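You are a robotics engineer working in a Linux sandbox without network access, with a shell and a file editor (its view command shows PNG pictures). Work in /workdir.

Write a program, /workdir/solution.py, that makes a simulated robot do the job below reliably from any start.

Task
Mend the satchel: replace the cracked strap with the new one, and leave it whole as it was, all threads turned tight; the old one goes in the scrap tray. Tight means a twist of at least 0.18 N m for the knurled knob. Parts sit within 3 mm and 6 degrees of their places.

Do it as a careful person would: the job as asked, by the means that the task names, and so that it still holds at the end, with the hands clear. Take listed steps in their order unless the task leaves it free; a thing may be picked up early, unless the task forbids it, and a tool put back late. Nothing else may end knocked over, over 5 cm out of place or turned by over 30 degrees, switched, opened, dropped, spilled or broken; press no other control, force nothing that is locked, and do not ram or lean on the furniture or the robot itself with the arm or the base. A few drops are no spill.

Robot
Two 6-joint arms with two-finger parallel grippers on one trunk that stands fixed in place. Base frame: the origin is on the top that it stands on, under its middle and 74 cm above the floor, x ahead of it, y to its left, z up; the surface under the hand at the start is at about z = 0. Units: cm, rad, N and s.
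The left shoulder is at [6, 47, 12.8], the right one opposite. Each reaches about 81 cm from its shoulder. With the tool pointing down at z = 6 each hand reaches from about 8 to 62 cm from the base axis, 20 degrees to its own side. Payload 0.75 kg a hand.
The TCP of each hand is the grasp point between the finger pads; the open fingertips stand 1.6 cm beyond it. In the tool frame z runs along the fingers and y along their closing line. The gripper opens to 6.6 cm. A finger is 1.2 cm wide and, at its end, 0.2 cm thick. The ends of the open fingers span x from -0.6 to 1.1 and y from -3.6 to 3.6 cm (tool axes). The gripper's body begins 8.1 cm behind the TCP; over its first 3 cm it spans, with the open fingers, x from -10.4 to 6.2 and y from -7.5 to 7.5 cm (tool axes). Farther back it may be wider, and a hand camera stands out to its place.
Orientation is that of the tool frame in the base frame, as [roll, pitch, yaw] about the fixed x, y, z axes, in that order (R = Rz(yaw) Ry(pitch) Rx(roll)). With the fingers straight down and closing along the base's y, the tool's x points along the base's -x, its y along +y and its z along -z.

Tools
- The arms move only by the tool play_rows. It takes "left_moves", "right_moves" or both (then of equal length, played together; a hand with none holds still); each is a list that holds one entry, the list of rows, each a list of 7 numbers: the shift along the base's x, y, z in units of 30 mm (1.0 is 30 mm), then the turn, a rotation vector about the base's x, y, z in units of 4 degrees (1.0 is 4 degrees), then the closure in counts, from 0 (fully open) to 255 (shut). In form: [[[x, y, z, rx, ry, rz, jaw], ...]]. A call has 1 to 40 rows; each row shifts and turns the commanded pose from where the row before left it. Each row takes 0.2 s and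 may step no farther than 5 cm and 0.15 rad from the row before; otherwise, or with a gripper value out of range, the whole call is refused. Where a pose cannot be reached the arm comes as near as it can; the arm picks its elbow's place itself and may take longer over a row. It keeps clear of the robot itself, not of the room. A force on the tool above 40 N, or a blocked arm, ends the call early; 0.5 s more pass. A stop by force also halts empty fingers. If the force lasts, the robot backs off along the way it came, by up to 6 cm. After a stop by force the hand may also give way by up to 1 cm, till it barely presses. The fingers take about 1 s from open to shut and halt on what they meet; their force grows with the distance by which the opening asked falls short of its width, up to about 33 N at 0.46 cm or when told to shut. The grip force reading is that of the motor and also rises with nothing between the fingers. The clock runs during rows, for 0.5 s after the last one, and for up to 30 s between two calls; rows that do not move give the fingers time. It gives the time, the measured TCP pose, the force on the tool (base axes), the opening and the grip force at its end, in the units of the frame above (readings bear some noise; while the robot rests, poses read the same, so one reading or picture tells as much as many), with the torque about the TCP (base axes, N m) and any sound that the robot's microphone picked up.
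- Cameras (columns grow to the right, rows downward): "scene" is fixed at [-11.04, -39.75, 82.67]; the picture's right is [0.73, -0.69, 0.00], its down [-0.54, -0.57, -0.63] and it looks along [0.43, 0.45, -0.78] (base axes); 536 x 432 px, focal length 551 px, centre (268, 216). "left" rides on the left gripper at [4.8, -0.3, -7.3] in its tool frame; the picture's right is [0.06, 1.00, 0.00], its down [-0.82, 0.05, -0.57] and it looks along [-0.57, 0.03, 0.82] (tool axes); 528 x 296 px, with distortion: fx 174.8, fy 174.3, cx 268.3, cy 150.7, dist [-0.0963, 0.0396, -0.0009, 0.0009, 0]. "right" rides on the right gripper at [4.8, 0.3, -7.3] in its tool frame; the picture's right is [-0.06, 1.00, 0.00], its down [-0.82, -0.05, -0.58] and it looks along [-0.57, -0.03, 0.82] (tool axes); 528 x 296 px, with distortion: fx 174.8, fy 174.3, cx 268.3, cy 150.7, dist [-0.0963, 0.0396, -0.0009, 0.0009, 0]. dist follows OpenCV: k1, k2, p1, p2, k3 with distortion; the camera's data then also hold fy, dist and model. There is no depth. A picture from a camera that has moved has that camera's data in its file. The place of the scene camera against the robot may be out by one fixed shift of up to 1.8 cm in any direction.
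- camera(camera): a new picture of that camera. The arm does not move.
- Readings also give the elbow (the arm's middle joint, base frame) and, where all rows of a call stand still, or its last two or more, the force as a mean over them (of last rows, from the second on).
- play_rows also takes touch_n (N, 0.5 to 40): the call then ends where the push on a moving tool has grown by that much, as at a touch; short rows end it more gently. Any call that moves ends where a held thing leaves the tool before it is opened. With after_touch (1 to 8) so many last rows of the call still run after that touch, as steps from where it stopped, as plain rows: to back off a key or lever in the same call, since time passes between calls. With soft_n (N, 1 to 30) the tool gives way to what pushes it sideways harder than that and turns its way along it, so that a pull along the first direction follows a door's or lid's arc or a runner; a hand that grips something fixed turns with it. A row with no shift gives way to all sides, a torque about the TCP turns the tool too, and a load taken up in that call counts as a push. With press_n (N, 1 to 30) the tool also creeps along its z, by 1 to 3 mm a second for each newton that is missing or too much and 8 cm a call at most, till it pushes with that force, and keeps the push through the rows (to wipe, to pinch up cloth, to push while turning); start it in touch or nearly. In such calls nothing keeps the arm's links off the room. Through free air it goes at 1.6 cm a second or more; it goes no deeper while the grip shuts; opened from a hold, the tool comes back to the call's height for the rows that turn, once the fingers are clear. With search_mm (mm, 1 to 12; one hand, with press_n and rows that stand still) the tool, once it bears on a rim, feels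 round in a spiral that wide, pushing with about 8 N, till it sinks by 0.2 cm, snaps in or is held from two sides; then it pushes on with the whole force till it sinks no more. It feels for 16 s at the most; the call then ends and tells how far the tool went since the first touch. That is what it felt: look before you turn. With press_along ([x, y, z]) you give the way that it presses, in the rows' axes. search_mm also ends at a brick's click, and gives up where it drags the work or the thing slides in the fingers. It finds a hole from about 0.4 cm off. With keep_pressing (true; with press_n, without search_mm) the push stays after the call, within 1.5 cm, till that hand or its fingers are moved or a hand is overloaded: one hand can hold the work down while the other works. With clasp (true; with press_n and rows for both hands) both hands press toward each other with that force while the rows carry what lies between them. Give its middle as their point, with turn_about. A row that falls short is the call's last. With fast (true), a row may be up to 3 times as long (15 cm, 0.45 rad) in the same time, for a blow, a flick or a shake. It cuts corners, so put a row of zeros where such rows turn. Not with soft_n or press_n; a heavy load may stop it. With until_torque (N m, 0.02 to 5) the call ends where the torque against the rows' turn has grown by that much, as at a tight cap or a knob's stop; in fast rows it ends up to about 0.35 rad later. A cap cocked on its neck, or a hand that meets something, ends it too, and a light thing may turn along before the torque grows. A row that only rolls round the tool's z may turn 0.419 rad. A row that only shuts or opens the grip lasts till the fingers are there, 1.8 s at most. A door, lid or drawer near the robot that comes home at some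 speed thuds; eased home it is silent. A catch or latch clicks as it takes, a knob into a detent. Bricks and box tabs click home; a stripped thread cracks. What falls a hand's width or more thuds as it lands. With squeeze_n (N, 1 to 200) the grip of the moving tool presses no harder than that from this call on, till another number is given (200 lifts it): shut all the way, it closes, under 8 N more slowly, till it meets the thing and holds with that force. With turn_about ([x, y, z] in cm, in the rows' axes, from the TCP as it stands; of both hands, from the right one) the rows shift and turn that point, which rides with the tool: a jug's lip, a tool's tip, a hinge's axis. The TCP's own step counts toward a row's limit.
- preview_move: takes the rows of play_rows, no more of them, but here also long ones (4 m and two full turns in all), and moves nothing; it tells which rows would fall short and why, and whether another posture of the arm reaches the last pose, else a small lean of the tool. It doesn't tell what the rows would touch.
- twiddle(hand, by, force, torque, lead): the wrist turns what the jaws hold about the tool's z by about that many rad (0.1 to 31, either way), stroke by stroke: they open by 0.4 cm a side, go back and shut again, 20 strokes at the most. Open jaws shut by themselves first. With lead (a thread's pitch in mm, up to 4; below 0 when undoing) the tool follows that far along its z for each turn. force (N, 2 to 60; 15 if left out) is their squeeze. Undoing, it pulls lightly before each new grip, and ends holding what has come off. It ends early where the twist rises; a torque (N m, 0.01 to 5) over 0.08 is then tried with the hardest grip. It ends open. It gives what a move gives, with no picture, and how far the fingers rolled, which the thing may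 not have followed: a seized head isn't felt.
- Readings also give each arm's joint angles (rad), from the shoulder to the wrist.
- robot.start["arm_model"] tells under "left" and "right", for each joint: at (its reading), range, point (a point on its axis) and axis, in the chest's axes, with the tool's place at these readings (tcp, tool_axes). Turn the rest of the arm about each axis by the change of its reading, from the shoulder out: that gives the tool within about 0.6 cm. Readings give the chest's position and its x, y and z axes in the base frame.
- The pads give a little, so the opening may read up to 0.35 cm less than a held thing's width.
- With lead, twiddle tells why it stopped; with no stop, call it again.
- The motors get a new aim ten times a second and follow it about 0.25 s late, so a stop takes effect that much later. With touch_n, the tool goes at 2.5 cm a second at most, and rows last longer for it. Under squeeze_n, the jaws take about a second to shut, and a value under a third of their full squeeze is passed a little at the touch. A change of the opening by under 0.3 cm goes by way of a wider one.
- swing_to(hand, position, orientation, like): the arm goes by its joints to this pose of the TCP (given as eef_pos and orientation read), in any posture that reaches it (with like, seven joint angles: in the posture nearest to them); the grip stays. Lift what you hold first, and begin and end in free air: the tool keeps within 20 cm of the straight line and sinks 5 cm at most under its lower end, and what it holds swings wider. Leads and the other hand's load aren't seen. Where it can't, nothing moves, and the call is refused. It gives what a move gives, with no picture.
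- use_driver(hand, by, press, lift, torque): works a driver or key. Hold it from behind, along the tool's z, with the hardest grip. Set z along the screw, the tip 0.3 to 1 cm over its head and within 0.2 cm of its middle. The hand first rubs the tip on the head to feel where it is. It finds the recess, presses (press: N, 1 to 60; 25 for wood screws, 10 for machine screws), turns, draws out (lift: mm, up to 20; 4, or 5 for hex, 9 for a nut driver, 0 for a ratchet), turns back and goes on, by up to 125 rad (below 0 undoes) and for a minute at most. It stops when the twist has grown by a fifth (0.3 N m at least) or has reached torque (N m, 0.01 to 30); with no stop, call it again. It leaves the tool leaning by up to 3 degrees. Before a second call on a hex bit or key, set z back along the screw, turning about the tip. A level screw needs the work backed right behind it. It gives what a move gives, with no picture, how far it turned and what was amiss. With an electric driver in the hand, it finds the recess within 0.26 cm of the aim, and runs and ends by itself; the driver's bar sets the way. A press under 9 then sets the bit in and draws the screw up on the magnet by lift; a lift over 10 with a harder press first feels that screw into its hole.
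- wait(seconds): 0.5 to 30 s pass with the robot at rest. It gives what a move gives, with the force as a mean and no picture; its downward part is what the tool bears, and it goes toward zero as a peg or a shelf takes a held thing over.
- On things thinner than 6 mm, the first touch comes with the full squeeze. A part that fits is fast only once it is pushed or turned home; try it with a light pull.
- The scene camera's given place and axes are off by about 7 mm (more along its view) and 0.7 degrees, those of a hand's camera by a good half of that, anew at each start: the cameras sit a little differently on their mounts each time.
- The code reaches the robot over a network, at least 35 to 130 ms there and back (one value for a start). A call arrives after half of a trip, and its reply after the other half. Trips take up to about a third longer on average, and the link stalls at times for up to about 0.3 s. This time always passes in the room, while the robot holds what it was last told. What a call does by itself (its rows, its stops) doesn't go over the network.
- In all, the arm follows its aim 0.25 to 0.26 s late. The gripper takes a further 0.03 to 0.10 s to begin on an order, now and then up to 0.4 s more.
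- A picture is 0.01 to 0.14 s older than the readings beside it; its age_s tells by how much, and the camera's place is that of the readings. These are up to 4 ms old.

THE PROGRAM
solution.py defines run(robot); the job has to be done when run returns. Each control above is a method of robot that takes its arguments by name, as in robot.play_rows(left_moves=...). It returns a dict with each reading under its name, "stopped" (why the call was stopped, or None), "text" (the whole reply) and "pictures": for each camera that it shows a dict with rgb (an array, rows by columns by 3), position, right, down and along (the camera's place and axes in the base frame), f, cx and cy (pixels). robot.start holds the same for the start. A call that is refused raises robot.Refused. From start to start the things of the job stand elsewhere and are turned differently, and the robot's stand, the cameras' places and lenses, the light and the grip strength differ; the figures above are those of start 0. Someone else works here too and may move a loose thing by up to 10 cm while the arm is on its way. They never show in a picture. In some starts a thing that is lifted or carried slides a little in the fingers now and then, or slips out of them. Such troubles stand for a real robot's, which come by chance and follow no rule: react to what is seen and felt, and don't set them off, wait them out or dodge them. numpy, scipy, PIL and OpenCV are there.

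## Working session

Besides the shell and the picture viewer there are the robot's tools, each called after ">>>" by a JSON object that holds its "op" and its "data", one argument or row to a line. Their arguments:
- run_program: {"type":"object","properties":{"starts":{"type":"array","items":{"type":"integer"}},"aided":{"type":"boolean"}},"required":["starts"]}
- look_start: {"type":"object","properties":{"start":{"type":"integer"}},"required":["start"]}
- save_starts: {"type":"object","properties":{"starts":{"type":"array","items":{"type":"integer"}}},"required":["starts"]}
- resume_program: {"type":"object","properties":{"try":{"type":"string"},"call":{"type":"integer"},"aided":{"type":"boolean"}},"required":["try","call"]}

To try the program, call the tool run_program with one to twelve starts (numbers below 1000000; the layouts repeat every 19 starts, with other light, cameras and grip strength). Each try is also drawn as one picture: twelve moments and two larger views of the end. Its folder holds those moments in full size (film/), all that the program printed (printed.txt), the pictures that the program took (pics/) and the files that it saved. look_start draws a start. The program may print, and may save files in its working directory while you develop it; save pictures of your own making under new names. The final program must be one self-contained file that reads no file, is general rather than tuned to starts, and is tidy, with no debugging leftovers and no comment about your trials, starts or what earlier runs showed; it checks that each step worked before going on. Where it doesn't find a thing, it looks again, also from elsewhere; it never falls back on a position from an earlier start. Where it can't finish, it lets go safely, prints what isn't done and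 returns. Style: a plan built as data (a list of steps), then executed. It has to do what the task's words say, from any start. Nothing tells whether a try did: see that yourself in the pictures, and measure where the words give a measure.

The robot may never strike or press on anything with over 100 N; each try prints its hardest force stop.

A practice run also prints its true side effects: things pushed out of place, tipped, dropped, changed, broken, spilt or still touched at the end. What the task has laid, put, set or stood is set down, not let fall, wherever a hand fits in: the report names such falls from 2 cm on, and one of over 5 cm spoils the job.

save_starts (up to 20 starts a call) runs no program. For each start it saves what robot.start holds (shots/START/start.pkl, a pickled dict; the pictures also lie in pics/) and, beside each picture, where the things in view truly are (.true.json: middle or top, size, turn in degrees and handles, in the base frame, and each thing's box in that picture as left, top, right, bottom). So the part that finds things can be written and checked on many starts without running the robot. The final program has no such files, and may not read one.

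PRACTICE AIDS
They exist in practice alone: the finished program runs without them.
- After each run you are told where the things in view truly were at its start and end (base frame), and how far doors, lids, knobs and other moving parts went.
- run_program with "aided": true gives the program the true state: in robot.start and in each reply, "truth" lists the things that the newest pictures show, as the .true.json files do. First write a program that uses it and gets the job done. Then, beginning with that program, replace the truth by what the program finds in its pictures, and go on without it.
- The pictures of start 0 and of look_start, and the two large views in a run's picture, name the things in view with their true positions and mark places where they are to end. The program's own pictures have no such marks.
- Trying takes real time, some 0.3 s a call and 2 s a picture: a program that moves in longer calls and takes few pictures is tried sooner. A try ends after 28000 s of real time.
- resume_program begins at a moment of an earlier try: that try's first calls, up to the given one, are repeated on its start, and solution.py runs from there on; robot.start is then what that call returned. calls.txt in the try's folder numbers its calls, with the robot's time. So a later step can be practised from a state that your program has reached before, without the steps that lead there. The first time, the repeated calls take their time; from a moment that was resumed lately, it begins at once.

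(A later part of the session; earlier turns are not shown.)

>>> {"op": "run_program", "data": {
  "starts": [5],
  "aided": true
}}

```text
start 5: the program ran to its end; ended at 156 s after 105 calls; force stops 0; side effects: sa knob is still touched; picture: runs/012_start5/film.png
truly, at the start (base frame, cm): leather satchel middle [29.7, -1.2, 3.6], turned -86.0 degrees; new strap middle [22.3, -29.0, 1.4], turned 18.0 degrees; knurled knob middle [26.7, -1.4, 7.2], turned -86.0 degrees; cracked strap middle [24.1, -1.6, 6.6], turned -86.0 degrees; scrap tray top [20.7, 24.0, 0.4], turned -91.0 degrees; strap rest middle [29.1, -27.1, 0.9], turned -73.0 degrees; leaflet middle [53.9, -5.2, 13.3], turned -90.0 degrees; scrap tray middle [20.7, 24.0, 1.3], turned -91.0 degrees
truly, at the end (base frame, cm): leather satchel middle [30.7, -2.1, 3.9], turned -84.0 degrees; new strap middle [22.3, -29.0, 1.4], turned 18.0 degrees; knurled knob middle [27.9, -2.4, 8.0], turned -98.0 degrees; cracked strap middle [25.2, -2.7, 7.1], turned -84.0 degrees; scrap tray top [20.7, 24.0, 0.4], turned -91.0 degrees; scrap tray middle [20.7, 24.0, 1.3], turned -91.0 degrees; leaflet middle [53.9, -5.2, 13.3], turned -90.0 degrees; strap rest middle [29.1, -27.1, 0.9], turned -73.0 degrees; leaflet middle [29.9, 65.5, 13.3], turned -90.0 degrees
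```

```bash
cd /workdir; D=$(ls -d runs/* | tail -1); grep -v "^left_\|^chest\|true new\|true crack" $D/log.txt | cut -c1-210
```

```text
left mount True [ 0.16 -0.    0.41 -0.15  0.25 -0.09]
right mount True [ 0.34  0.28  0.11 -0.34 -0.27 -0.25]
snap b0 True 74 tool in satchel [-1.36 -4.59 12.68 -6.39 -0.36  0.1 ] w 6.59
    true knurled knob [26.7, -1.4, 7.2] -86.0 0 [6.4, 8.0]
every row is in reach
snap b1 True 85 tool in satchel [-1.84 -0.24  7.69 -0.79  0.24  0.11] w 6.59
    true knurled knob [26.7, -1.4, 7.2] -86.0 0 [6.4, 8.0]
snap b2 True 80 tool in satchel [-0.28 -0.08  3.92 -1.08  0.28 -0.05] w 4.0
    true knurled knob [26.7, -1.4, 7.2] -86.0 0 [6.4, 8.0]
clockwise 1.0 [1.15 0.52 1.23 0.06 1.34 1.09]
   settled t 23.3 tool [-0.03 -0.02  2.37 -0.08  0.02 -0.03] lead [ 4. -4. -4.  3.  0. -7.] F [0.4, -0.2, 1.0] M [-0.02, 0.0, -0.06] w 4.0 0.1  
[-0.03 -0.03  0.07 -0.08  0.01 -0.03]
   centred t 24.1 tool [-0.03 -0.17  2.38 -0.54 -0.04  0.03] lead [ -4. -19. -17.   2.  -0.  -1.] F [-0.9, -1.5, 0.0] M [-0.06, 0.01, 0.01] w 4.0 0.0  
   grip t 25.5 tool [ 0.02 -0.08  2.47 -0.35 -0.16  0.03] lead [ -4. -19. -14.   2.   1.  -2.] F [-0.2, -0.2, 0.4] M [0.04, -0.06, -0.02] w 2.54 18.2  
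   loosen t 26.2 tool [-0.   -0.07  2.46 -0.27 -0.03  1.13] lead [ -3. -19. -14.  -0.   1. -11.] F [0.0, -0.5, -0.3] M [0.05, -0.05, -0.17] w 2.54 19.0  
   loosen t 27.0 tool [-0.   -0.07  2.47 -0.28  0.01  2.83] lead [ -3. -19. -14.  -1.   0. -11.] F [-1.0, -0.8, -0.2] M [-0.07, 0.01, -0.18] w 2.54 18.4  
   loosen t 27.8 tool [ 0.04 -0.06  2.47 -0.19 -0.04  4.56] lead [ -2. -19. -14.  -1.   2. -11.] F [-0.6, 0.2, 0.2] M [-0.08, 0.02, -0.18] w 2.54 18.7  
   loosen t 28.5 tool [ 0.03 -0.06  2.46 -0.16  0.04  6.46] lead [ -2. -19. -14.  -2.   2.  -6.] F [-0.2, -0.7, -0.7] M [-0.06, 0.08, -0.14] w 2.53 18.8  
   loosen t 29.4 tool [ 0.03 -0.05  2.47 -0.17 -0.01  8.2 ] lead [ -2. -19. -14.  -1.   2.  -7.] F [-0.5, -0.8, -0.6] M [0.0, -0.05, -0.09] w 2.53 18.3  
   loosen t 30.2 tool [ 0.03 -0.03  2.48 -0.15 -0.09  9.81] lead [ -3. -19. -14.   0.   3. -10.] F [-0.4, -1.6, 0.2] M [0.06, -0.01, -0.12] w 2.53 18.1  
   loosen t 31.0 tool [ 0.01 -0.06  2.48 -0.24  0.02 11.28] lead [ -3. -19. -13.  -1.   0. -14.] F [0.0, -0.5, -0.6] M [0.03, 0.09, -0.15] w 2.53 17.9  
   loosen t 31.9 tool [ 0.01 -0.04  2.49 -0.16  0.04 13.2 ] lead [ -2. -19. -13.  -2.   1. -10.] F [0.1, 0.5, 0.0] M [-0.01, -0.05, -0.2] w 2.53 18.0  
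   loosen t 32.6 tool [ 0.01 -0.04  2.49 -0.1   0.11 14.97] lead [ -2. -19. -14.  -3.   1.  -8.] F [-1.1, 0.0, 0.2] M [-0.05, 0.04, -0.21] w 2.51 17.5  
   loosen t 33.4 tool [ 0.   -0.04  2.49 -0.18  0.04 16.48] lead [ -3. -19. -13.  -1.   1. -13.] F [-1.7, 0.5, 0.4] M [0.06, 0.07, -0.16] w 2.51 17.1  
   rolled t 36.4 tool [ -0.33  -0.05   2.51   0.75   0.79 179.31] lead [ -7. -19. -13.  -5.  -6. -14.] F [-3.6, -2.3, -0.5] M [0.12, 0.09, -0.05] w 2.51 17.7  
   back t 40.5 tool [ 0.02  0.02  2.51 -0.08 -0.13  0.64] lead [ -3. -19. -14.  -0.   5.  11.] F [0.2, -1.4, 0.0] M [0.03, 0.01, 0.01] w 4.02 0.0  
snap s0 True 81 tool in satchel [-0.1   0.04  2.52 -0.22 -0.1   0.37] w 4.02
    true knurled knob [26.9, -1.4, 7.2] 80.0 0 [6.4, 8.0]
   settled t 44.5 tool [ 0.04  0.01  2.34  0.01 -0.06 -0.01] lead [  5. -10.  -7.   1.   5.  -4.] F [0.3, 1.3, 0.8] M [-0.05, 0.02, 0.0] w 4.02 0.0  
[ 0.04  0.01 -0.01  0.02 -0.06 -0.01]
   centred t 45.3 tool [ 0.06 -0.1   2.35 -0.23 -0.09 -0.01] lead [ -2. -23. -21.  -2.   6.   2.] F [-0.2, 0.2, -2.1] M [-0.05, 0.02, -0.01] w 4.02 0.0  
   grip t 46.9 tool [ 0.09 -0.11  2.37 -0.24 -0.18  0.  ] lead [ -2. -23. -21.  -1.   6.   2.] F [-0.9, 0.6, -0.4] M [0.11, 0.08, -0.03] w 2.51 19.2  
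   rolled t 50.0 tool [ -0.27  -0.1    2.46   0.25   1.04 179.49] lead [ -7. -23. -19.  -1.  -4. -13.] F [-2.0, -2.7, 0.3] M [0.04, 0.05, -0.1] w 2.51 19.0  
   back t 54.2 tool [ 0.13  0.1   2.7   0.08 -0.44  0.5 ] lead [ -3. -22. -12.   1.   4.   9.] F [0.1, 1.5, 0.0] M [0.04, 0.04, 0.04] w 4.02 0.1  
snap s1 True 84 tool in satchel [-0.1   0.18  2.7   0.17 -0.4   0.11] w 4.02
    true knurled knob [27.1, -1.4, 7.3] -100.0 0 [6.5, 8.1]
   settled t 60.2 tool [ 0.02  0.08  2.46  0.13 -0.18 -0.21] lead [ 5. -9. -5.  4.  5. -9.] F [0.3, 0.2, 1.3] M [-0.05, 0.02, 0.01] w 4.02 0.2  
[ 0.02  0.08  0.06  0.14 -0.18 -0.21]
   centred t 61.0 tool [-0.05 -0.04  2.6  -0.24 -0.01 -0.15] lead [ -2. -22. -16.  -2.  -2.   0.] F [-1.3, -1.5, -0.2] M [0.04, -0.02, 0.03] w 4.02 0.0  
   grip t 62.5 tool [ 0.   -0.05  2.64 -0.24 -0.11 -0.15] lead [ -2. -21. -15.  -0.  -2.   0.] F [-1.7, -1.1, -0.9] M [0.14, 0.02, -0.01] w 2.51 18.5  
   rolled t 65.7 tool [ -0.3    0.04   2.69   0.37   0.35 179.51] lead [ -5. -21. -16.  -5.  -4.  -9.] F [-1.0, -2.8, -0.7] M [0.09, 0.01, -0.07] w 2.51 18.9  
   back t 69.8 tool [ 0.01  0.17  2.78  0.24 -0.32  0.47] lead [ -3. -21. -13.  -1.   4.  10.] F [0.8, 1.2, -1.2] M [0.04, 0.01, 0.03] w 4.02 0.2  
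snap s2 True 84 tool in satchel [-0.14  0.13  2.78  0.23 -0.28  0.41] w 4.02
    true knurled knob [27.2, -1.4, 7.3] 80.0 0 [6.5, 8.1]
   settled t 79.8 tool [ 0.03 -0.04  2.3   0.16  0.01  0.07] lead [  6.  -6. -16.  -1.  14.  -2.] F [-0.8, 0.2, 0.6] M [0.0, 0.01, -0.07] w 4.02 0.0  
[ 0.04 -0.04 -0.15  0.16  0.02  0.07]
   centred t 80.6 tool [-0.03 -0.22  2.27 -0.49  0.07  0.14] lead [ -2. -21. -26.  -1.   6.   2.] F [-1.0, -1.4, -1.7] M [-0.01, 0.04, 0.01] w 4.02 0.0  
   grip t 82.1 tool [ 0.01 -0.12  2.37 -0.35 -0.1   0.12] lead [ -3. -21. -21.   1.   6.   0.] F [-0.1, 0.7, 0.3] M [0.01, 0.04, -0.06] w 2.51 18.4  
   rolled t 85.4 tool [ -0.32  -0.13   2.43   0.72   0.86 179.42] lead [ -6. -21. -22.  -5.  -1. -14.] F [-1.9, -0.9, -0.4] M [-0.02, 0.11, -0.04] w 2.51 17.7  
   back t 89.7 tool [-0.03 -0.06  2.5  -0.19 -0.18  0.63] lead [ -4. -20. -22.   1.   7.   8.] F [-0.9, -1.0, -0.9] M [0.0, -0.01, 0.05] w 4.02 0.1  
snap s3 True 82 tool in satchel [-0.18  0.02  2.47 -0.15 -0.15  0.47] w 4.02
    true knurled knob [27.4, -1.5, 7.4] -100.0 0 [6.6, 8.2]
   settled t 91.8 tool [-0.04 -0.02  2.58 -0.14 -0.17  0.18] lead [  4.  -5. -12.   4.   8.  -3.] F [-0.1, 1.0, 1.2] M [-0.03, -0.02, -0.07] w 4.02 0.2  
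[-0.04 -0.02  0.08 -0.13 -0.18  0.18]
   centred t 92.6 tool [-0.05 -0.19  2.6  -0.62 -0.12  0.17] lead [ -2. -19. -25.   0.   6.   2.] F [-2.2, -3.3, -1.6] M [0.06, 0.04, 0.0] w 4.02 0.1  
   grip t 94.1 tool [-0.03 -0.09  2.64 -0.42 -0.22  0.01] lead [ -3. -19. -24.   0.   9.  -1.] F [0.1, -0.7, -0.3] M [0.05, -0.05, 0.02] w 2.51 18.8  
   rolled t 97.3 tool [ -0.41  -0.04   2.69   0.51   0.93 179.74] lead [ -7. -20. -23.  -6.   2.  -9.] F [-3.0, -4.3, 0.7] M [0.08, -0.02, -0.09] w 2.51 18.6  
   back t 101.5 tool [ 0.04  0.08  2.78 -0.02 -0.37  0.45] lead [ -3. -20. -19.  -1.  12.   7.] F [0.0, 1.4, 1.1] M [0.0, 0.01, -0.02] w 4.02 0.1  
snap s4 True 81 tool in satchel [-0.03  0.09  2.81 -0.08 -0.37  0.4 ] w 4.02
    true knurled knob [27.5, -1.5, 7.4] 81.0 0 [6.6, 8.2]
   settled t 107.5 tool [-0.04 -0.02  2.48 -0.1  -0.08  0.01] lead [  4.  -6. -15.   4.  11.  -7.] F [0.2, 0.0, 1.0] M [0.01, 0.05, -0.03] w 4.02 0.1  
[-0.04 -0.02 -0.07 -0.1  -0.08  0.01]
   centred t 108.3 tool [-0.03 -0.12  2.6  -0.47  0.03  0.01] lead [ -2. -21. -21.  -0.   4.   0.] F [-1.2, -2.4, -1.5] M [0.01, -0.01, -0.05] w 4.02 0.0  
   grip t 109.7 tool [-0.   -0.04  2.62 -0.28 -0.08  0.02] lead [ -2. -21. -21.  -0.   7.   0.] F [-0.7, -1.0, 0.3] M [0.07, -0.07, -0.02] w 2.51 17.3  
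   rolled t 112.8 tool [ -0.37   0.09   2.68   0.37   0.41 179.65] lead [ -8. -20. -21.  -4.   5. -11.] F [-2.2, -2.6, 1.7] M [0.01, -0.05, -0.08] w 2.51 17.6  
   pull t 114.0 tool [  -0.38   -0.12    2.72   -0.65   -1.24 -179.93] lead [ -7. -37. -43.  -3.  11.  -2.] F [-1.3, -2.3, -10.7] M [0.11, 0.04, -0.01] w 2.51 18.1  
   back t 118.9 tool [-0.05  0.03  2.78 -0.11 -0.04  0.57] lead [ -3. -19. -19.  -2.   6.  10.] F [-0.7, -0.1, 0.0] M [0.05, -0.04, 0.04] w 4.02 0.0  
snap s5 True 84 tool in satchel [-0.22  0.02  2.75 -0.16 -0.01  0.39] w 4.02
    true knurled knob [27.6, -1.4, 7.5] -99.0 0 [6.7, 8.3]
   settled t 132.7 tool [ 0.07 -0.13  2.49  0.08  0.05  0.02] lead [  7.  -5. -19.   1.  14.  -5.] F [0.0, 0.6, 0.3] M [-0.04, 0.0, -0.04] w 4.02 0.0  
[ 0.07 -0.13 -0.11  0.07  0.06  0.02]
   centred t 133.5 tool [-0.01 -0.28  2.51 -0.22  0.25 -0.  ] lead [ -1. -19. -31.  -4.  11.  -1.] F [-0.8, -2.3, -0.5] M [0.02, 0.01, -0.01] w 4.02 0.1  
   grip t 134.9 tool [-0.01 -0.16  2.64 -0.12  0.15  0.02] lead [ -2. -20. -25.  -3.   9.  -2.] F [-0.5, 0.3, 0.3] M [-0.06, 0.04, 0.01] w 2.51 18.0  
   rolled t 138.0 tool [ -0.22  -0.19   2.66   0.33   0.83 179.58] lead [ -7. -20. -25.   1.   3. -15.] F [-1.9, -4.0, 0.6] M [0.04, -0.03, -0.08] w 2.51 18.7  
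   pull t 139.2 tool [ -0.13  -0.16   2.85   0.23   0.71 179.84] lead [ -6. -36. -42.   1.  16.  -9.] F [-0.6, 0.2, -6.1] M [0.02, 0.05, -0.09] w 2.51 18.7  
   back t 144.1 tool [ 0.01  0.02  2.74  0.23 -0.1   0.84] lead [ -4. -20. -23.  -2.  14.  10.] F [1.4, 2.4, 0.6] M [-0.06, 0.0, 0.03] w 4.02 0.1  
snap s6 True 84 tool in satchel [-0.35  0.1   2.77  0.26 -0.13  0.5 ] w 4.02
    true knurled knob [28.0, -1.5, 7.5] 81.0 0 [6.7, 8.3]
   settled t 148.2 tool [-0.04 -0.    2.59 -0.08  0.04  0.18] lead [  6.  -5. -19.   1.  13.  -4.] F [0.5, 0.4, 0.5] M [-0.01, 0.03, -0.05] w 4.02 0.0  
[-0.04 -0.   -0.06 -0.08  0.03  0.18]
   centred t 148.9 tool [-0.02 -0.16  2.71 -0.6   0.04  0.26] lead [ -1. -18. -28.  -0.   6.   2.] F [-1.8, -2.2, 0.4] M [0.02, 0.04, -0.03] w 4.02 0.0  
   grip t 150.3 tool [ 0.01 -0.05  2.74 -0.3  -0.06  0.26] lead [ -1. -18. -27.  -1.  11.   2.] F [-0.9, -0.3, -0.2] M [-0.03, -0.08, -0.01] w 2.51 18.8  
   rolled t 153.4 tool [ -0.43   0.04   2.8    0.52   0.79 179.81] lead [ -8. -18. -27.  -4.   5. -12.] F [-3.0, -3.9, -0.1] M [0.07, -0.01, -0.09] w 2.51 18.7  
   pull t 154.6 tool [ -0.25  -0.05   3.15   0.58   1.12 179.87] lead [ -4. -34. -38.  -3.   6.  -7.] F [-1.9, -3.7, -12.3] M [0.12, 0.05, -0.04] w 2.51 19.1  
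snap free False 22 tool in satchel [   0.21   -0.11    3.15   -0.63   -1.26 -179.75] w 2.51
    true knurled knob [28.3, -1.5, 7.9] -98.0 2 [7.1, 8.8]
snap up False 14 tool in satchel [  -0.2    -0.9     3.35   -3.     -5.8  -179.68] w 2.53
    true knurled knob [27.9, -2.4, 8.0] -98.0 3 [7.2, 8.9]
```

```bash
cd /workdir; ls; ls src my runs; cat src/a_geom.py src/b_view.py
```

```text
my
pics
runs
shots
solution.py
src
start0
my:
V0.npy
V1.npy
V2.npy
a.png
b.png
base.py
cal.pkl
cal2.pkl
e1.py
e2.py
e3.py
e4.py
e5.py
kin.pkl
mont.py
ov0.png
ov1.png
ov2.png
ov3.png
overview.py
t1.py
t2.py
t3.py
t4.py
t5.py
t6.py
t7.py
t8.py
t9.py
vis0.py

runs:
002_start1
003_start0
004_start5
005_start14
005_start16
005_start5
008_start14
008_start16
008_start5
009_start5
010_start5
011_start5
012_start5

src:
a_geom.py
b_view.py
c_arm.py
dev.py
x1.py
x2.py
x3.py
import cv2
import numpy as np
from scipy.optimize import least_squares
from scipy.spatial.transform import Rotation

X, Y, Z = np.eye(3)
DEG = np.pi / 180


def pose(position=(0, 0, 0), turn=(0, 0, 0)):
    """A rigid motion from a shift and a rotation vector or matrix."""
    turn = np.asarray(turn, float)
    t = np.eye(4)
    t[:3, :3] = turn if turn.ndim == 2 else cv2.Rodrigues(turn)[0]
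    t[:3, 3] = position
    return t


def nudge(v):
    return pose(v[:3], v[3:6])


def inv(t):
    return pose(-t[:3, :3].T @ t[:3, 3], t[:3, :3].T)


def carry(t, points):
    return np.asarray(points, float) @ t[:3, :3].T + t[:3, 3]


def gap(a, b):
    """Shift and rotation vector, in base axes, that take pose b to pose a."""
    return np.r_[a[:3, 3] - b[:3, 3], Rotation.from_matrix(a[:3, :3] @ b[:3, :3].T).as_rotvec()]


def moved(t, v):
    """Pose t shifted, and turned about its own origin, in base axes."""
    v = np.r_[v, np.zeros(6 - len(v))]
    return pose(t[:3, 3] + v[:3], nudge(v)[:3, :3] @ t[:3, :3])


def heading(t):
    return np.arctan2(t[1, 0], t[0, 0])


def wrap(angle):
    return (angle + np.pi) % (2 * np.pi) - np.pi


def norm(v):
    return float(np.linalg.norm(v))


def squared(axes):
    """The rotation nearest to three rounded axes."""
    u, _, vt = np.linalg.svd(np.array(axes, float).T)
    return u @ vt


def line(a, b, n):
    """Rows of point and direction along a straight edge."""
    a, b = np.array(a, float), np.array(b, float)
    share = (np.arange(n)[:, None] + 0.5) / n
    return np.hstack([a + (b - a) * share, np.tile((b - a) / norm(b - a), (n, 1))])


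def arc(centre, radius, first, last, n):
    """Rows of point and direction along a level arc, its angles in degrees."""
    a = (first + (last - first) * (np.arange(n) + 0.5) / n) * DEG
    out = np.stack([np.cos(a), np.sin(a), 0 * a], 1)
    return np.hstack([centre + radius * out, np.sign(last - first) * np.cross(Z, out)])


def mirrored(curve):
    """A curve and its image across y = 0, both running the same way round."""
    return np.vstack([curve, curve * [1, -1, 1, -1, 1, -1]])


DOWN = pose(turn=np.diag([-1.0, 1.0, -1.0]))

FLAP_Z = 6.0
STITCHES = mirrored(np.vstack([
    line((-2.55, 2.3, 0), (-2.55, 9.95, 0), 16), arc((0.25, 9.95, 0), 2.8, 180, 90, 8),
    line((0.25, 12.75, 0), (7.7, 12.75, 0), 13), line((8.0, 12.4, 0), (8.0, 0, 0), 18),
    line((-9.02, 1.5, -0.34), (-9.02, 10.65, -0.34), 16), arc((-7.02, 10.65, -0.34), 2.0, 180, 90, 6),
    line((-7.02, 12.65, -0.34), (-2.2, 12.65, -0.34), 8)]))
FINGER = np.vstack([line((1.611, 1.928, -2.35), (0.908, 0.318, 1.216), 14),
                    line((0.613, 0.003, 1.535), (0.229, -0.011, 1.504), 3),
                    line((-0.335, 0.054, 0.934), (-1.943, 0.504, -3.425), 14)])


class View:
    """One picture with its lens and the camera's pose in the base frame."""

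    def __init__(self, picture):
        self.rgb = np.asarray(picture["rgb"], np.float32)
        self.focal = np.array([picture["f"], picture.get("fy", picture["f"])])
        self.centre = np.array([picture["cx"], picture["cy"]]) - 0.5
        self.dist = picture.get("dist", np.zeros(5))
        self.pose = pose(picture["position"], squared([picture[k] for k in ("right", "down", "along")]))

    def project(self, points):
        """Pixels of points in the camera's frame."""
        x, y = np.moveaxis(points[..., :2] / np.maximum(points[..., 2:], 0.1), -1, 0)
        k1, k2, p1, p2, k3 = self.dist
        r2 = x * x + y * y
        radial = 1 + r2 * (k1 + r2 * (k2 + r2 * k3))
        bent = np.stack([x * radial + 2 * p1 * x * y + p2 * (r2 + 2 * x * x),
                         y * radial + p1 * (r2 + 2 * y * y) + 2 * p2 * x * y], -1)
        return bent * self.focal + self.centre

    def inside(self, pixels, margin=3):
        size = np.array(self.rgb.shape[1::-1])
        return ((pixels > margin) & (pixels < size - 1 - margin)).all(-1)

    def sample(self, image, pixels):
        flat = np.clip(pixels, -9, 9999).reshape(len(pixels), -1, 2).astype(np.float32)
        values = cv2.remap(image, flat, None, cv2.INTER_LINEAR, borderMode=cv2.BORDER_REPLICATE)
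        return values.reshape(pixels.shape[:-1] + image.shape[2:])

    def profiles(self, image, place, curve, reach, spread=2):
        """Image values across a model curve, in half-pixel steps from its left to its right."""
        pixels = self.project(carry(place, curve[:, :3]))
        along = self.project(carry(place, curve[:, :3] + 0.02 * curve[:, 3:])) - pixels
        along /= np.linalg.norm(along, axis=1, keepdims=True) + 1e-9
        across = along[:, ::-1] * [-1, 1]
        steps = np.arange(-2 * reach, 2 * reach + 1) / 2
        grid = (pixels[:, None, None] + steps[:, None, None] * across[:, None, None]
                + np.arange(-spread, spread + 1)[:, None] * along[:, None, None])
        return pixels, across, self.sample(image, grid).mean(2)

    def misses(self, place, marks):
        """How far, in pixels, the model lies beside the marks (rows: point, pixel, normal)."""
        return ((self.project(carry(place, marks[:, :3])) - marks[:, 3:5]) * marks[:, 5:7]).sum(1)

    def stitches(self, place, curve, reach):
        """Marks on the thin bright lines nearest to a model curve."""
        pixels, across, rows = self.profiles(self.rgb[..., 1] + self.rgb[..., 2] + 20, place, curve, reach + 3, 3)
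        rise = np.log(rows[:, 6:-6] / np.maximum(rows[:, :-12], rows[:, 12:]))
        best = rise.argmax(1) + 6
        near = np.take_along_axis(rows, best[:, None] + np.arange(-5, 6), 1)
        floor = 0.6 * near[:, [0, -1]].max(1) + 0.4 * near.max(1)
        weight = np.maximum(near - floor[:, None], 0) + 1e-9
        offset = (best + weight @ np.arange(-5, 6) / weight.sum(1)) / 2 - reach - 3
        found = pixels + offset[:, None] * across
        keep = (rise.max(1) > 0.25) & self.inside(found) & self.inside(pixels)
        return np.hstack([curve[:, :3], found, across])[keep]

    def finger_edges(self, place, width, reach):
        """Marks where the dark fingers end."""
        curve = mirrored(FINGER + [0, width / 2, 0, 0, 0, 0])
        pixels, across, rows = self.profiles(self.rgb.max(2) + 8, place, curve, reach + 4)
        rise = np.log(rows[:, 12:-4] / rows[:, 4:-12]) * (rows[:, 4:-12] < 80)
        best = rise.argmax(1) + 9
        weight = np.maximum(np.diff(np.take_along_axis(rows, best[:, None] + np.arange(-6, 7), 1)), 0) ** 2 + 1e-9
        offset = (best + weight @ (np.arange(12) - 5.5) / weight.sum(1)) / 2 - reach - 4
        found = pixels + offset[:, None] * across
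        return np.hstack([curve[:, :3], found, across])[(rise.max(1) > 0.45) & self.inside(found)]


def settle_fit(view, place_of, marks_of, mean, cov, reaches, start=None, noise=0.35):
    """Fit parameters with a Gaussian prior so that a model lies on its marks in a picture.

    Returns the parameters, their covariance and the marks that agree."""
    root = np.linalg.cholesky(cov)
    u = np.zeros(len(mean)) if start is None else np.linalg.solve(root, start - mean)
    for reach in reaches:
        marks = marks_of(place_of(mean + root @ u), reach)
        scale = max(reach / 5, 0.5)
        for _ in range(3):
            miss = view.misses(place_of(mean + root @ u), marks)
            slope = np.stack([view.misses(place_of(mean + root @ (u + 1e-3 * e)), marks) - miss
                              for e in np.eye(len(u))], 1) / 1e-3
            weight = 1 / (1 + (miss / scale) ** 2) / (2 * noise * scale) ** 2
            info = np.eye(len(u)) + slope.T @ (weight[:, None] * slope)
            u = u - np.linalg.solve(info, u + slope.T @ (weight * miss))
    fitted = mean + root @ u
    return fitted, root @ np.linalg.inv(info) @ root.T, marks[np.abs(view.misses(place_of(fitted), marks)) < 1.2]
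```

```bash
cd /workdir; cat src/c_arm.py src/dev.py src/x3.py
```

```text
class Trouble(Exception):
    """A step did not work."""


JOINTS = [0, 1, 3, 4, 5, 6]
PLAY = np.array([7, 14, 13, 5, 5, 6]) * 1e-3
OFFSETS, MOUNT, SATCHEL, SLACK = slice(0, 6), slice(6, 12), slice(12, 15), slice(15, 21)
SLACK_SD = np.r_[[0.06] * 3, [0.12 * DEG] * 3]


class Arm:
    """One arm: its kinematics, what its camera has taught about its errors, and its moves."""

    def __init__(self, robot, side):
        self.robot, self.side = robot, side
        start = robot.start
        model = start["arm_model"][side]
        chest = pose(start["chest position"], squared(start["chest axes"]))
        self.zero = np.array(model["at"])[JOINTS]
        self.limits = np.array(model["range"])[JOINTS]
        self.pivots = carry(chest, np.array(model["point"])[JOINTS])
        axes = np.array(model["axis"])[JOINTS] @ chest[:3, :3].T
        self.axes = axes / np.linalg.norm(axes, axis=1, keepdims=True)
        self.home = chest @ pose(model["tcp"], squared(model["tool_axes"]))
        self.jaw, self.sense, self.lead = 0, None, None
        self.clockwise = np.sign(self.axes[5] @ self.home[:3, 2])
        self.take(start)
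        self.aim = self.q.copy()
        self.mount = inv(self.forward(self.q)) @ View(start["pictures"][side]).pose
        self.state = np.zeros(21)
        self.cov = np.diag(np.r_[np.array([1, 1.2, 1.2, 2.5, 2.5, 2.5]) * DEG, [0.5] * 3, [0.3 * DEG] * 3,
                                 [5, 5, 0.3], SLACK_SD] ** 2)

    def links(self, q):
        frames = [np.eye(4)]
        for pivot, axis, angle in zip(self.pivots, self.axes, q - self.zero):
            turn = cv2.Rodrigues(axis * angle)[0]
            frames.append(frames[-1] @ pose(pivot - turn @ pivot, turn))
        return frames

    def forward(self, q):
        return self.links(q)[-1] @ self.home

    def jacobian(self, q):
        frames = self.links(q)
        tcp = (frames[-1] @ self.home)[:3, 3]
        axes = np.array([f[:3, :3] @ a for f, a in zip(frames, self.axes)])
        pivots = np.array([carry(f, p) for f, p in zip(frames, self.pivots)])
        return np.hstack([np.cross(axes, tcp - pivots), axes]).T

    def inverse(self, target, q):
        """Joint angles near q for a pose, or None if it is out of reach."""
        for _ in range(40):
            miss = gap(target, self.forward(q))
            if np.abs(miss).max() < 1e-5:
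                return q
            step = np.linalg.lstsq(self.jacobian(q), miss, rcond=1e-5)[0]
            q = q + step * min(1, 0.3 / np.abs(step).max())
        return None

    def take(self, reply):
        """Keep the readings of a reply."""
        self.reply = reply
        read = pose(reply[self.side + "_eef_pos"],
                    Rotation.from_euler("xyz", reply[self.side + "_orientation"]).as_matrix())
        angles = np.array(reply[self.side + "_joint angles"])[JOINTS]
        both = np.vstack([self.jacobian(angles) / np.r_[[0.015] * 3, [6e-4] * 3][:, None], np.eye(6) / 1e-3])
        miss = gap(read, self.forward(angles)) / np.r_[[0.015] * 3, [6e-4] * 3]
        self.q = angles + np.linalg.lstsq(both, np.r_[miss, np.zeros(6)], rcond=None)[0]
        self.width = reply[self.side + "_grip_width"]
        self.force = np.array(reply[self.side + "_contact_force"])
        return reply

    def tool(self, state=None):
        """Where the tool truly is."""
        state = self.state if state is None else state
        return moved(self.forward(self.q + state[OFFSETS]), state[SLACK])

    def camera(self, state=None):
        state = self.state if state is None else state
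        return self.tool(state) @ self.mount @ nudge(state[MOUNT])

    def satchel(self, state=None):
        x, y, yaw = (self.state if state is None else state)[SATCHEL]
        return pose((x, y, FLAP_Z), yaw * Z)

    def forget(self, part, mean, sd):
        self.state[part] = mean
        self.cov[part, :] = self.cov[:, part] = 0
        self.cov[part, part] = np.diag(np.square(sd))

    def angles_for(self, target, seed=None):
        """The joint readings at which the tool is truly at a pose, or None."""
        seed = self.q if seed is None else seed
        q = self.inverse(moved(target, -self.state[SLACK]), seed + self.state[OFFSETS])
        return None if q is None else q - self.state[OFFSETS]

    def picture(self):
        view = View(self.robot.camera(camera=self.side)["pictures"][self.side])
        view.pose = self.camera()
        return view

    def fit_mount(self, view):
        """Learn from the fingers' outline how the camera sits on the hand."""
        def place_of(v):
            return inv(self.mount @ nudge(v))

        def marks_of(place, reach):
            return view.finger_edges(place, self.width, reach)

        prior = np.diag(np.r_[[0.5] * 3, [0.3 * DEG] * 3] ** 2)
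        fits = [settle_fit(view, place_of, marks_of, np.zeros(6), prior, (30, 20, 12, 6, 3), np.r_[0, 0, z, 0, 0, 0])
                for z in (0, -0.9, 0.9)]
        mount, cov, marks = max(fits, key=lambda fit: len(fit[2]))
        if len(marks) < 48:
            return False
        self.forget(MOUNT, mount, np.zeros(6))
        self.cov[MOUNT, MOUNT] = cov
        return True

    def fit_satchel(self, view, wide=False):
        """Learn from the stitching where the hand is against the satchel."""
        def place_of(state):
            return inv(self.camera(state)) @ self.satchel(state)

        def marks_of(place, reach):
            return view.stitches(place, STITCHES, reach)

        self.forget(SLACK, 0, SLACK_SD)
        self.cov[SATCHEL, SATCHEL] += np.diag([0.02, 0.02, 0.05 * DEG]) ** 2
        if wide:
            draws = np.random.default_rng(0).multivariate_normal(self.state, self.cov / 2, 11)
            fits = [settle_fit(view, place_of, marks_of, self.state, self.cov, (24, 16, 10, 6, 3, 3), start)
                    for start in [self.state, *draws]]
        else:
            fits = [settle_fit(view, place_of, marks_of, self.state, self.cov, (8, 5, 3, 3))]
        state, cov, marks = max(fits, key=lambda fit: len(fit[2]))
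        self.seen = len(marks)
        if len(marks) < (55 if wide else 35):
            return False
        self.state, self.cov = state, cov
        view.pose = self.camera()
        return True

    def play(self, aims, **options):
        """Send the command through a list of joint angles, one row each."""
        poses = [self.forward(q) for q in [self.aim, *aims]]
        steps = [gap(b, a) for a, b in zip(poses, poses[1:])]
        rows = [[*map(float, s[:3] / 3), *map(float, s[3:] / (4 * DEG)), self.jaw] for s in steps]
        reply = self.take(self.robot.play_rows(**{self.side + "_moves": [rows]}, **options))
        self.aim = self.q.copy() if reply["stopped"] else aims[-1]
        return reply

    def glide(self, target, pace=2.5, **options):
        """Move the tool in a straight line to a true pose."""
        here = self.tool()
        way = gap(target, here)
        n = int(np.ceil(max(norm(way[:3]) / pace, norm(way[3:]) / 0.09, 0.7) * 1.5))
        aims, q = [], self.q
        for share in (1 - np.cos(np.pi * np.arange(1, n + 1) / n)) / 2:
            q = self.angles_for(moved(here, way * share), q)
            if q is None:
                raise Trouble(f"the {self.side} arm cannot reach {np.round(target[:3, 3])}")
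            aims.append(q)
        for i in range(0, n, 40):
            reply = self.play(aims[i:i + 40], **options)
            if reply["stopped"]:
                break
        return reply

    def grip(self, width, **options):
        self.jaw = int(np.clip(round(255 * (1 - width / 6.6)), 0, 255))
        return self.play([self.aim], **options)

    def settle(self, target, within=0.06, tries=7, towards=-Z):
        """Come to a pose finely: every joint arrives from the same side, so its friction repeats."""
        goal = self.angles_for(target)
        if goal is None:
            raise Trouble(f"the {self.side} arm cannot reach {np.round(target[:3, 3])}")
        sense = np.sign(np.linalg.solve(self.jacobian(goal), np.r_[towards, 0, 0, 0]) + 1e-3)
        if not np.array_equal(sense, self.sense):
            self.sense, self.lead = sense, sense * PLAY
        for attempt in range(tries):
            aim = goal + self.lead
            self.play([aim - share * PLAY * sense for share in (2.6, 2.6, 1, 0.6, 0.3, 0, 0)])
            miss = gap(self.tool(), target)
            self.lead = self.lead + (goal - self.q) * (1 if norm(miss[:3]) > 0.25 else 0.6)
            if norm(miss[:3] * [1, 1, 0.4]) < within * (1 + attempt / 5) and norm(miss[3:]) < 0.6 * DEG:
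                break
        return miss

    def anchor(self):
        """Name the commanded pose outright, in free air, so that it is known exactly."""
        here = self.forward(self.q)
        aim = self.q.copy()
        self.take(self.robot.swing_to(hand=self.side, position=here[:3, 3].tolist(),
                                      orientation=Rotation.from_matrix(here[:3, :3]).as_euler("xyz").tolist()))
        self.aim = aim

    def roll(self, angle, step=0.25, rise=0.0, **options):
        """Turn the last joint alone; a positive angle is clockwise from above."""
        n = int(np.ceil(abs(angle) / step))
        way = np.linalg.solve(self.jacobian(self.aim), np.r_[rise * Z, 0, 0, 0])
        way[5] += angle * self.clockwise
        return self.play([self.aim + way * (i + 1) / n for i in range(n)], **options)


import pickle, builtins
np.set_printoptions(suppress=True, precision=2, linewidth=170)
def log(*a):
    with open("log.txt", "a") as f: builtins.print(*a, file=f)
def e6(v): return np.r_[v[:3], v[3:] / DEG]
def truth(reply): return {t['name']: t for t in reply.get('truth', []) if 'centre' in t}
def tlog(reply,*names):
    for n,t in truth(reply).items():
        if any(k in n for k in names): log('    true',n,t['centre'],t['yaw'],t['tilt'],t['foot_top_z'])
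def snap(arm, name, wide=False):
    r = arm.robot.camera(camera=arm.side); view = View(r['pictures'][arm.side]); view.pose = arm.camera()
    ok = arm.fit_satchel(view, wide)
    log('snap', name, ok, arm.seen, 'tool in satchel', e6(gap(inv(arm.satchel()) @ arm.tool(), DOWN)), 'w', arm.width)
    tlog(r,'knob','cracked','new')
    pickle.dump(dict(pic=r['pictures'][arm.side], cam=arm.camera(), tool=arm.tool(), sat=arm.satchel(), truth=truth(r), width=arm.width, ok=ok), open(name + '.pkl', 'wb'))
    cv2.imwrite(name + '.png', r['pictures'][arm.side]['rgb'][..., ::-1])
    return view
def boot(robot, side='right'):
    arms = {h: Arm(robot, h) for h in ('left', 'right')}
    k = truth(robot.start)['knurled knob']
    for h, s in (('left', 1), ('right', -1)):
        a = arms[h]; a.take(arms['left'].reply)
        a.glide(pose((32, 26 * s, 22)) @ DOWN); a.anchor()
        log(h, 'mount', a.fit_mount(a.picture()), e6(a.state[MOUNT]))
        a.forget(SATCHEL, [*k['centre'][:2], (k['yaw'] + 90) * DEG], [1, 1, 0.05])
    a = arms[side]; s = 1 if side == 'left' else -1
    a.glide(moved(a.satchel() @ pose((-2, 0, 14)) @ DOWN, [0, 3 * s, 0]))
    snap(a, 'b0', True)
    return arms
def rl(a,tag):
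    r=a.reply; h=a.side
    log('  ',tag,'t',r['time_s'],'tool',e6(gap(inv(a.satchel()) @ a.tool(), DOWN)),'lead',np.round((a.aim-a.q)*1e3),'F',r[h+'_contact_force'],'M',r[h+'_wrist_torque'],'w',a.width,r[h+'_grip_force'],r['stopped'] or '', {k:v for k,v in r.items() if 'sound' in k or 'heard' in k or 'mic' in k} or '')
def run(robot):
    arms = boot(robot); a = arms['right']
    log(robot.preview_move(right_moves=[[[0,0,0,0,0,0,0]]])['text'])
    def at(u,v,z,yaw=0): return a.satchel() @ pose((u, v, z), yaw*DEG*Z) @ DOWN
    a.glide(at(-2,0,8)); snap(a,'b1')
    a.glide(at(0,0,4.5)); a.grip(4.0); snap(a,'b2')
    log('clockwise',a.clockwise,a.q)
    for i in range(12):
        if i==0: a.glide(at(0,0,2.6))
        e=a.settle(at(0,0,2.3+0.05*i)); rl(a,'settled'); log(e6(e))
        a.play([a.q+(a.lead-a.sense*PLAY)]); rl(a,'centred')
        a.grip(0,squeeze_n=20); rl(a,'grip')
        if i==0:
            for j in range(10): a.roll(-0.03); rl(a,'loosen')
            a.roll(-2.84,rise=0.05)
        else: a.roll(-np.pi,rise=0.05)
        rl(a,'rolled')
        if i>4:
            aim=a.aim.copy(); up=np.linalg.solve(a.jacobian(aim), np.r_[Z*0.4, 0, 0, 0]); up+=np.sign(up)*PLAY*[0,1,1,0,1,0]
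            z=a.tool()[2,3]; a.play([aim+up]*3); rl(a,'pull')
            if a.tool()[2,3]-z>0.3: 
                snap(a,'free'); break
            a.play([aim])
        a.grip(4.0); a.roll(np.pi); rl(a,'back'); snap(a,f's{i}')
    a.glide(moved(a.tool(),Z*3)); snap(a,'up')
```

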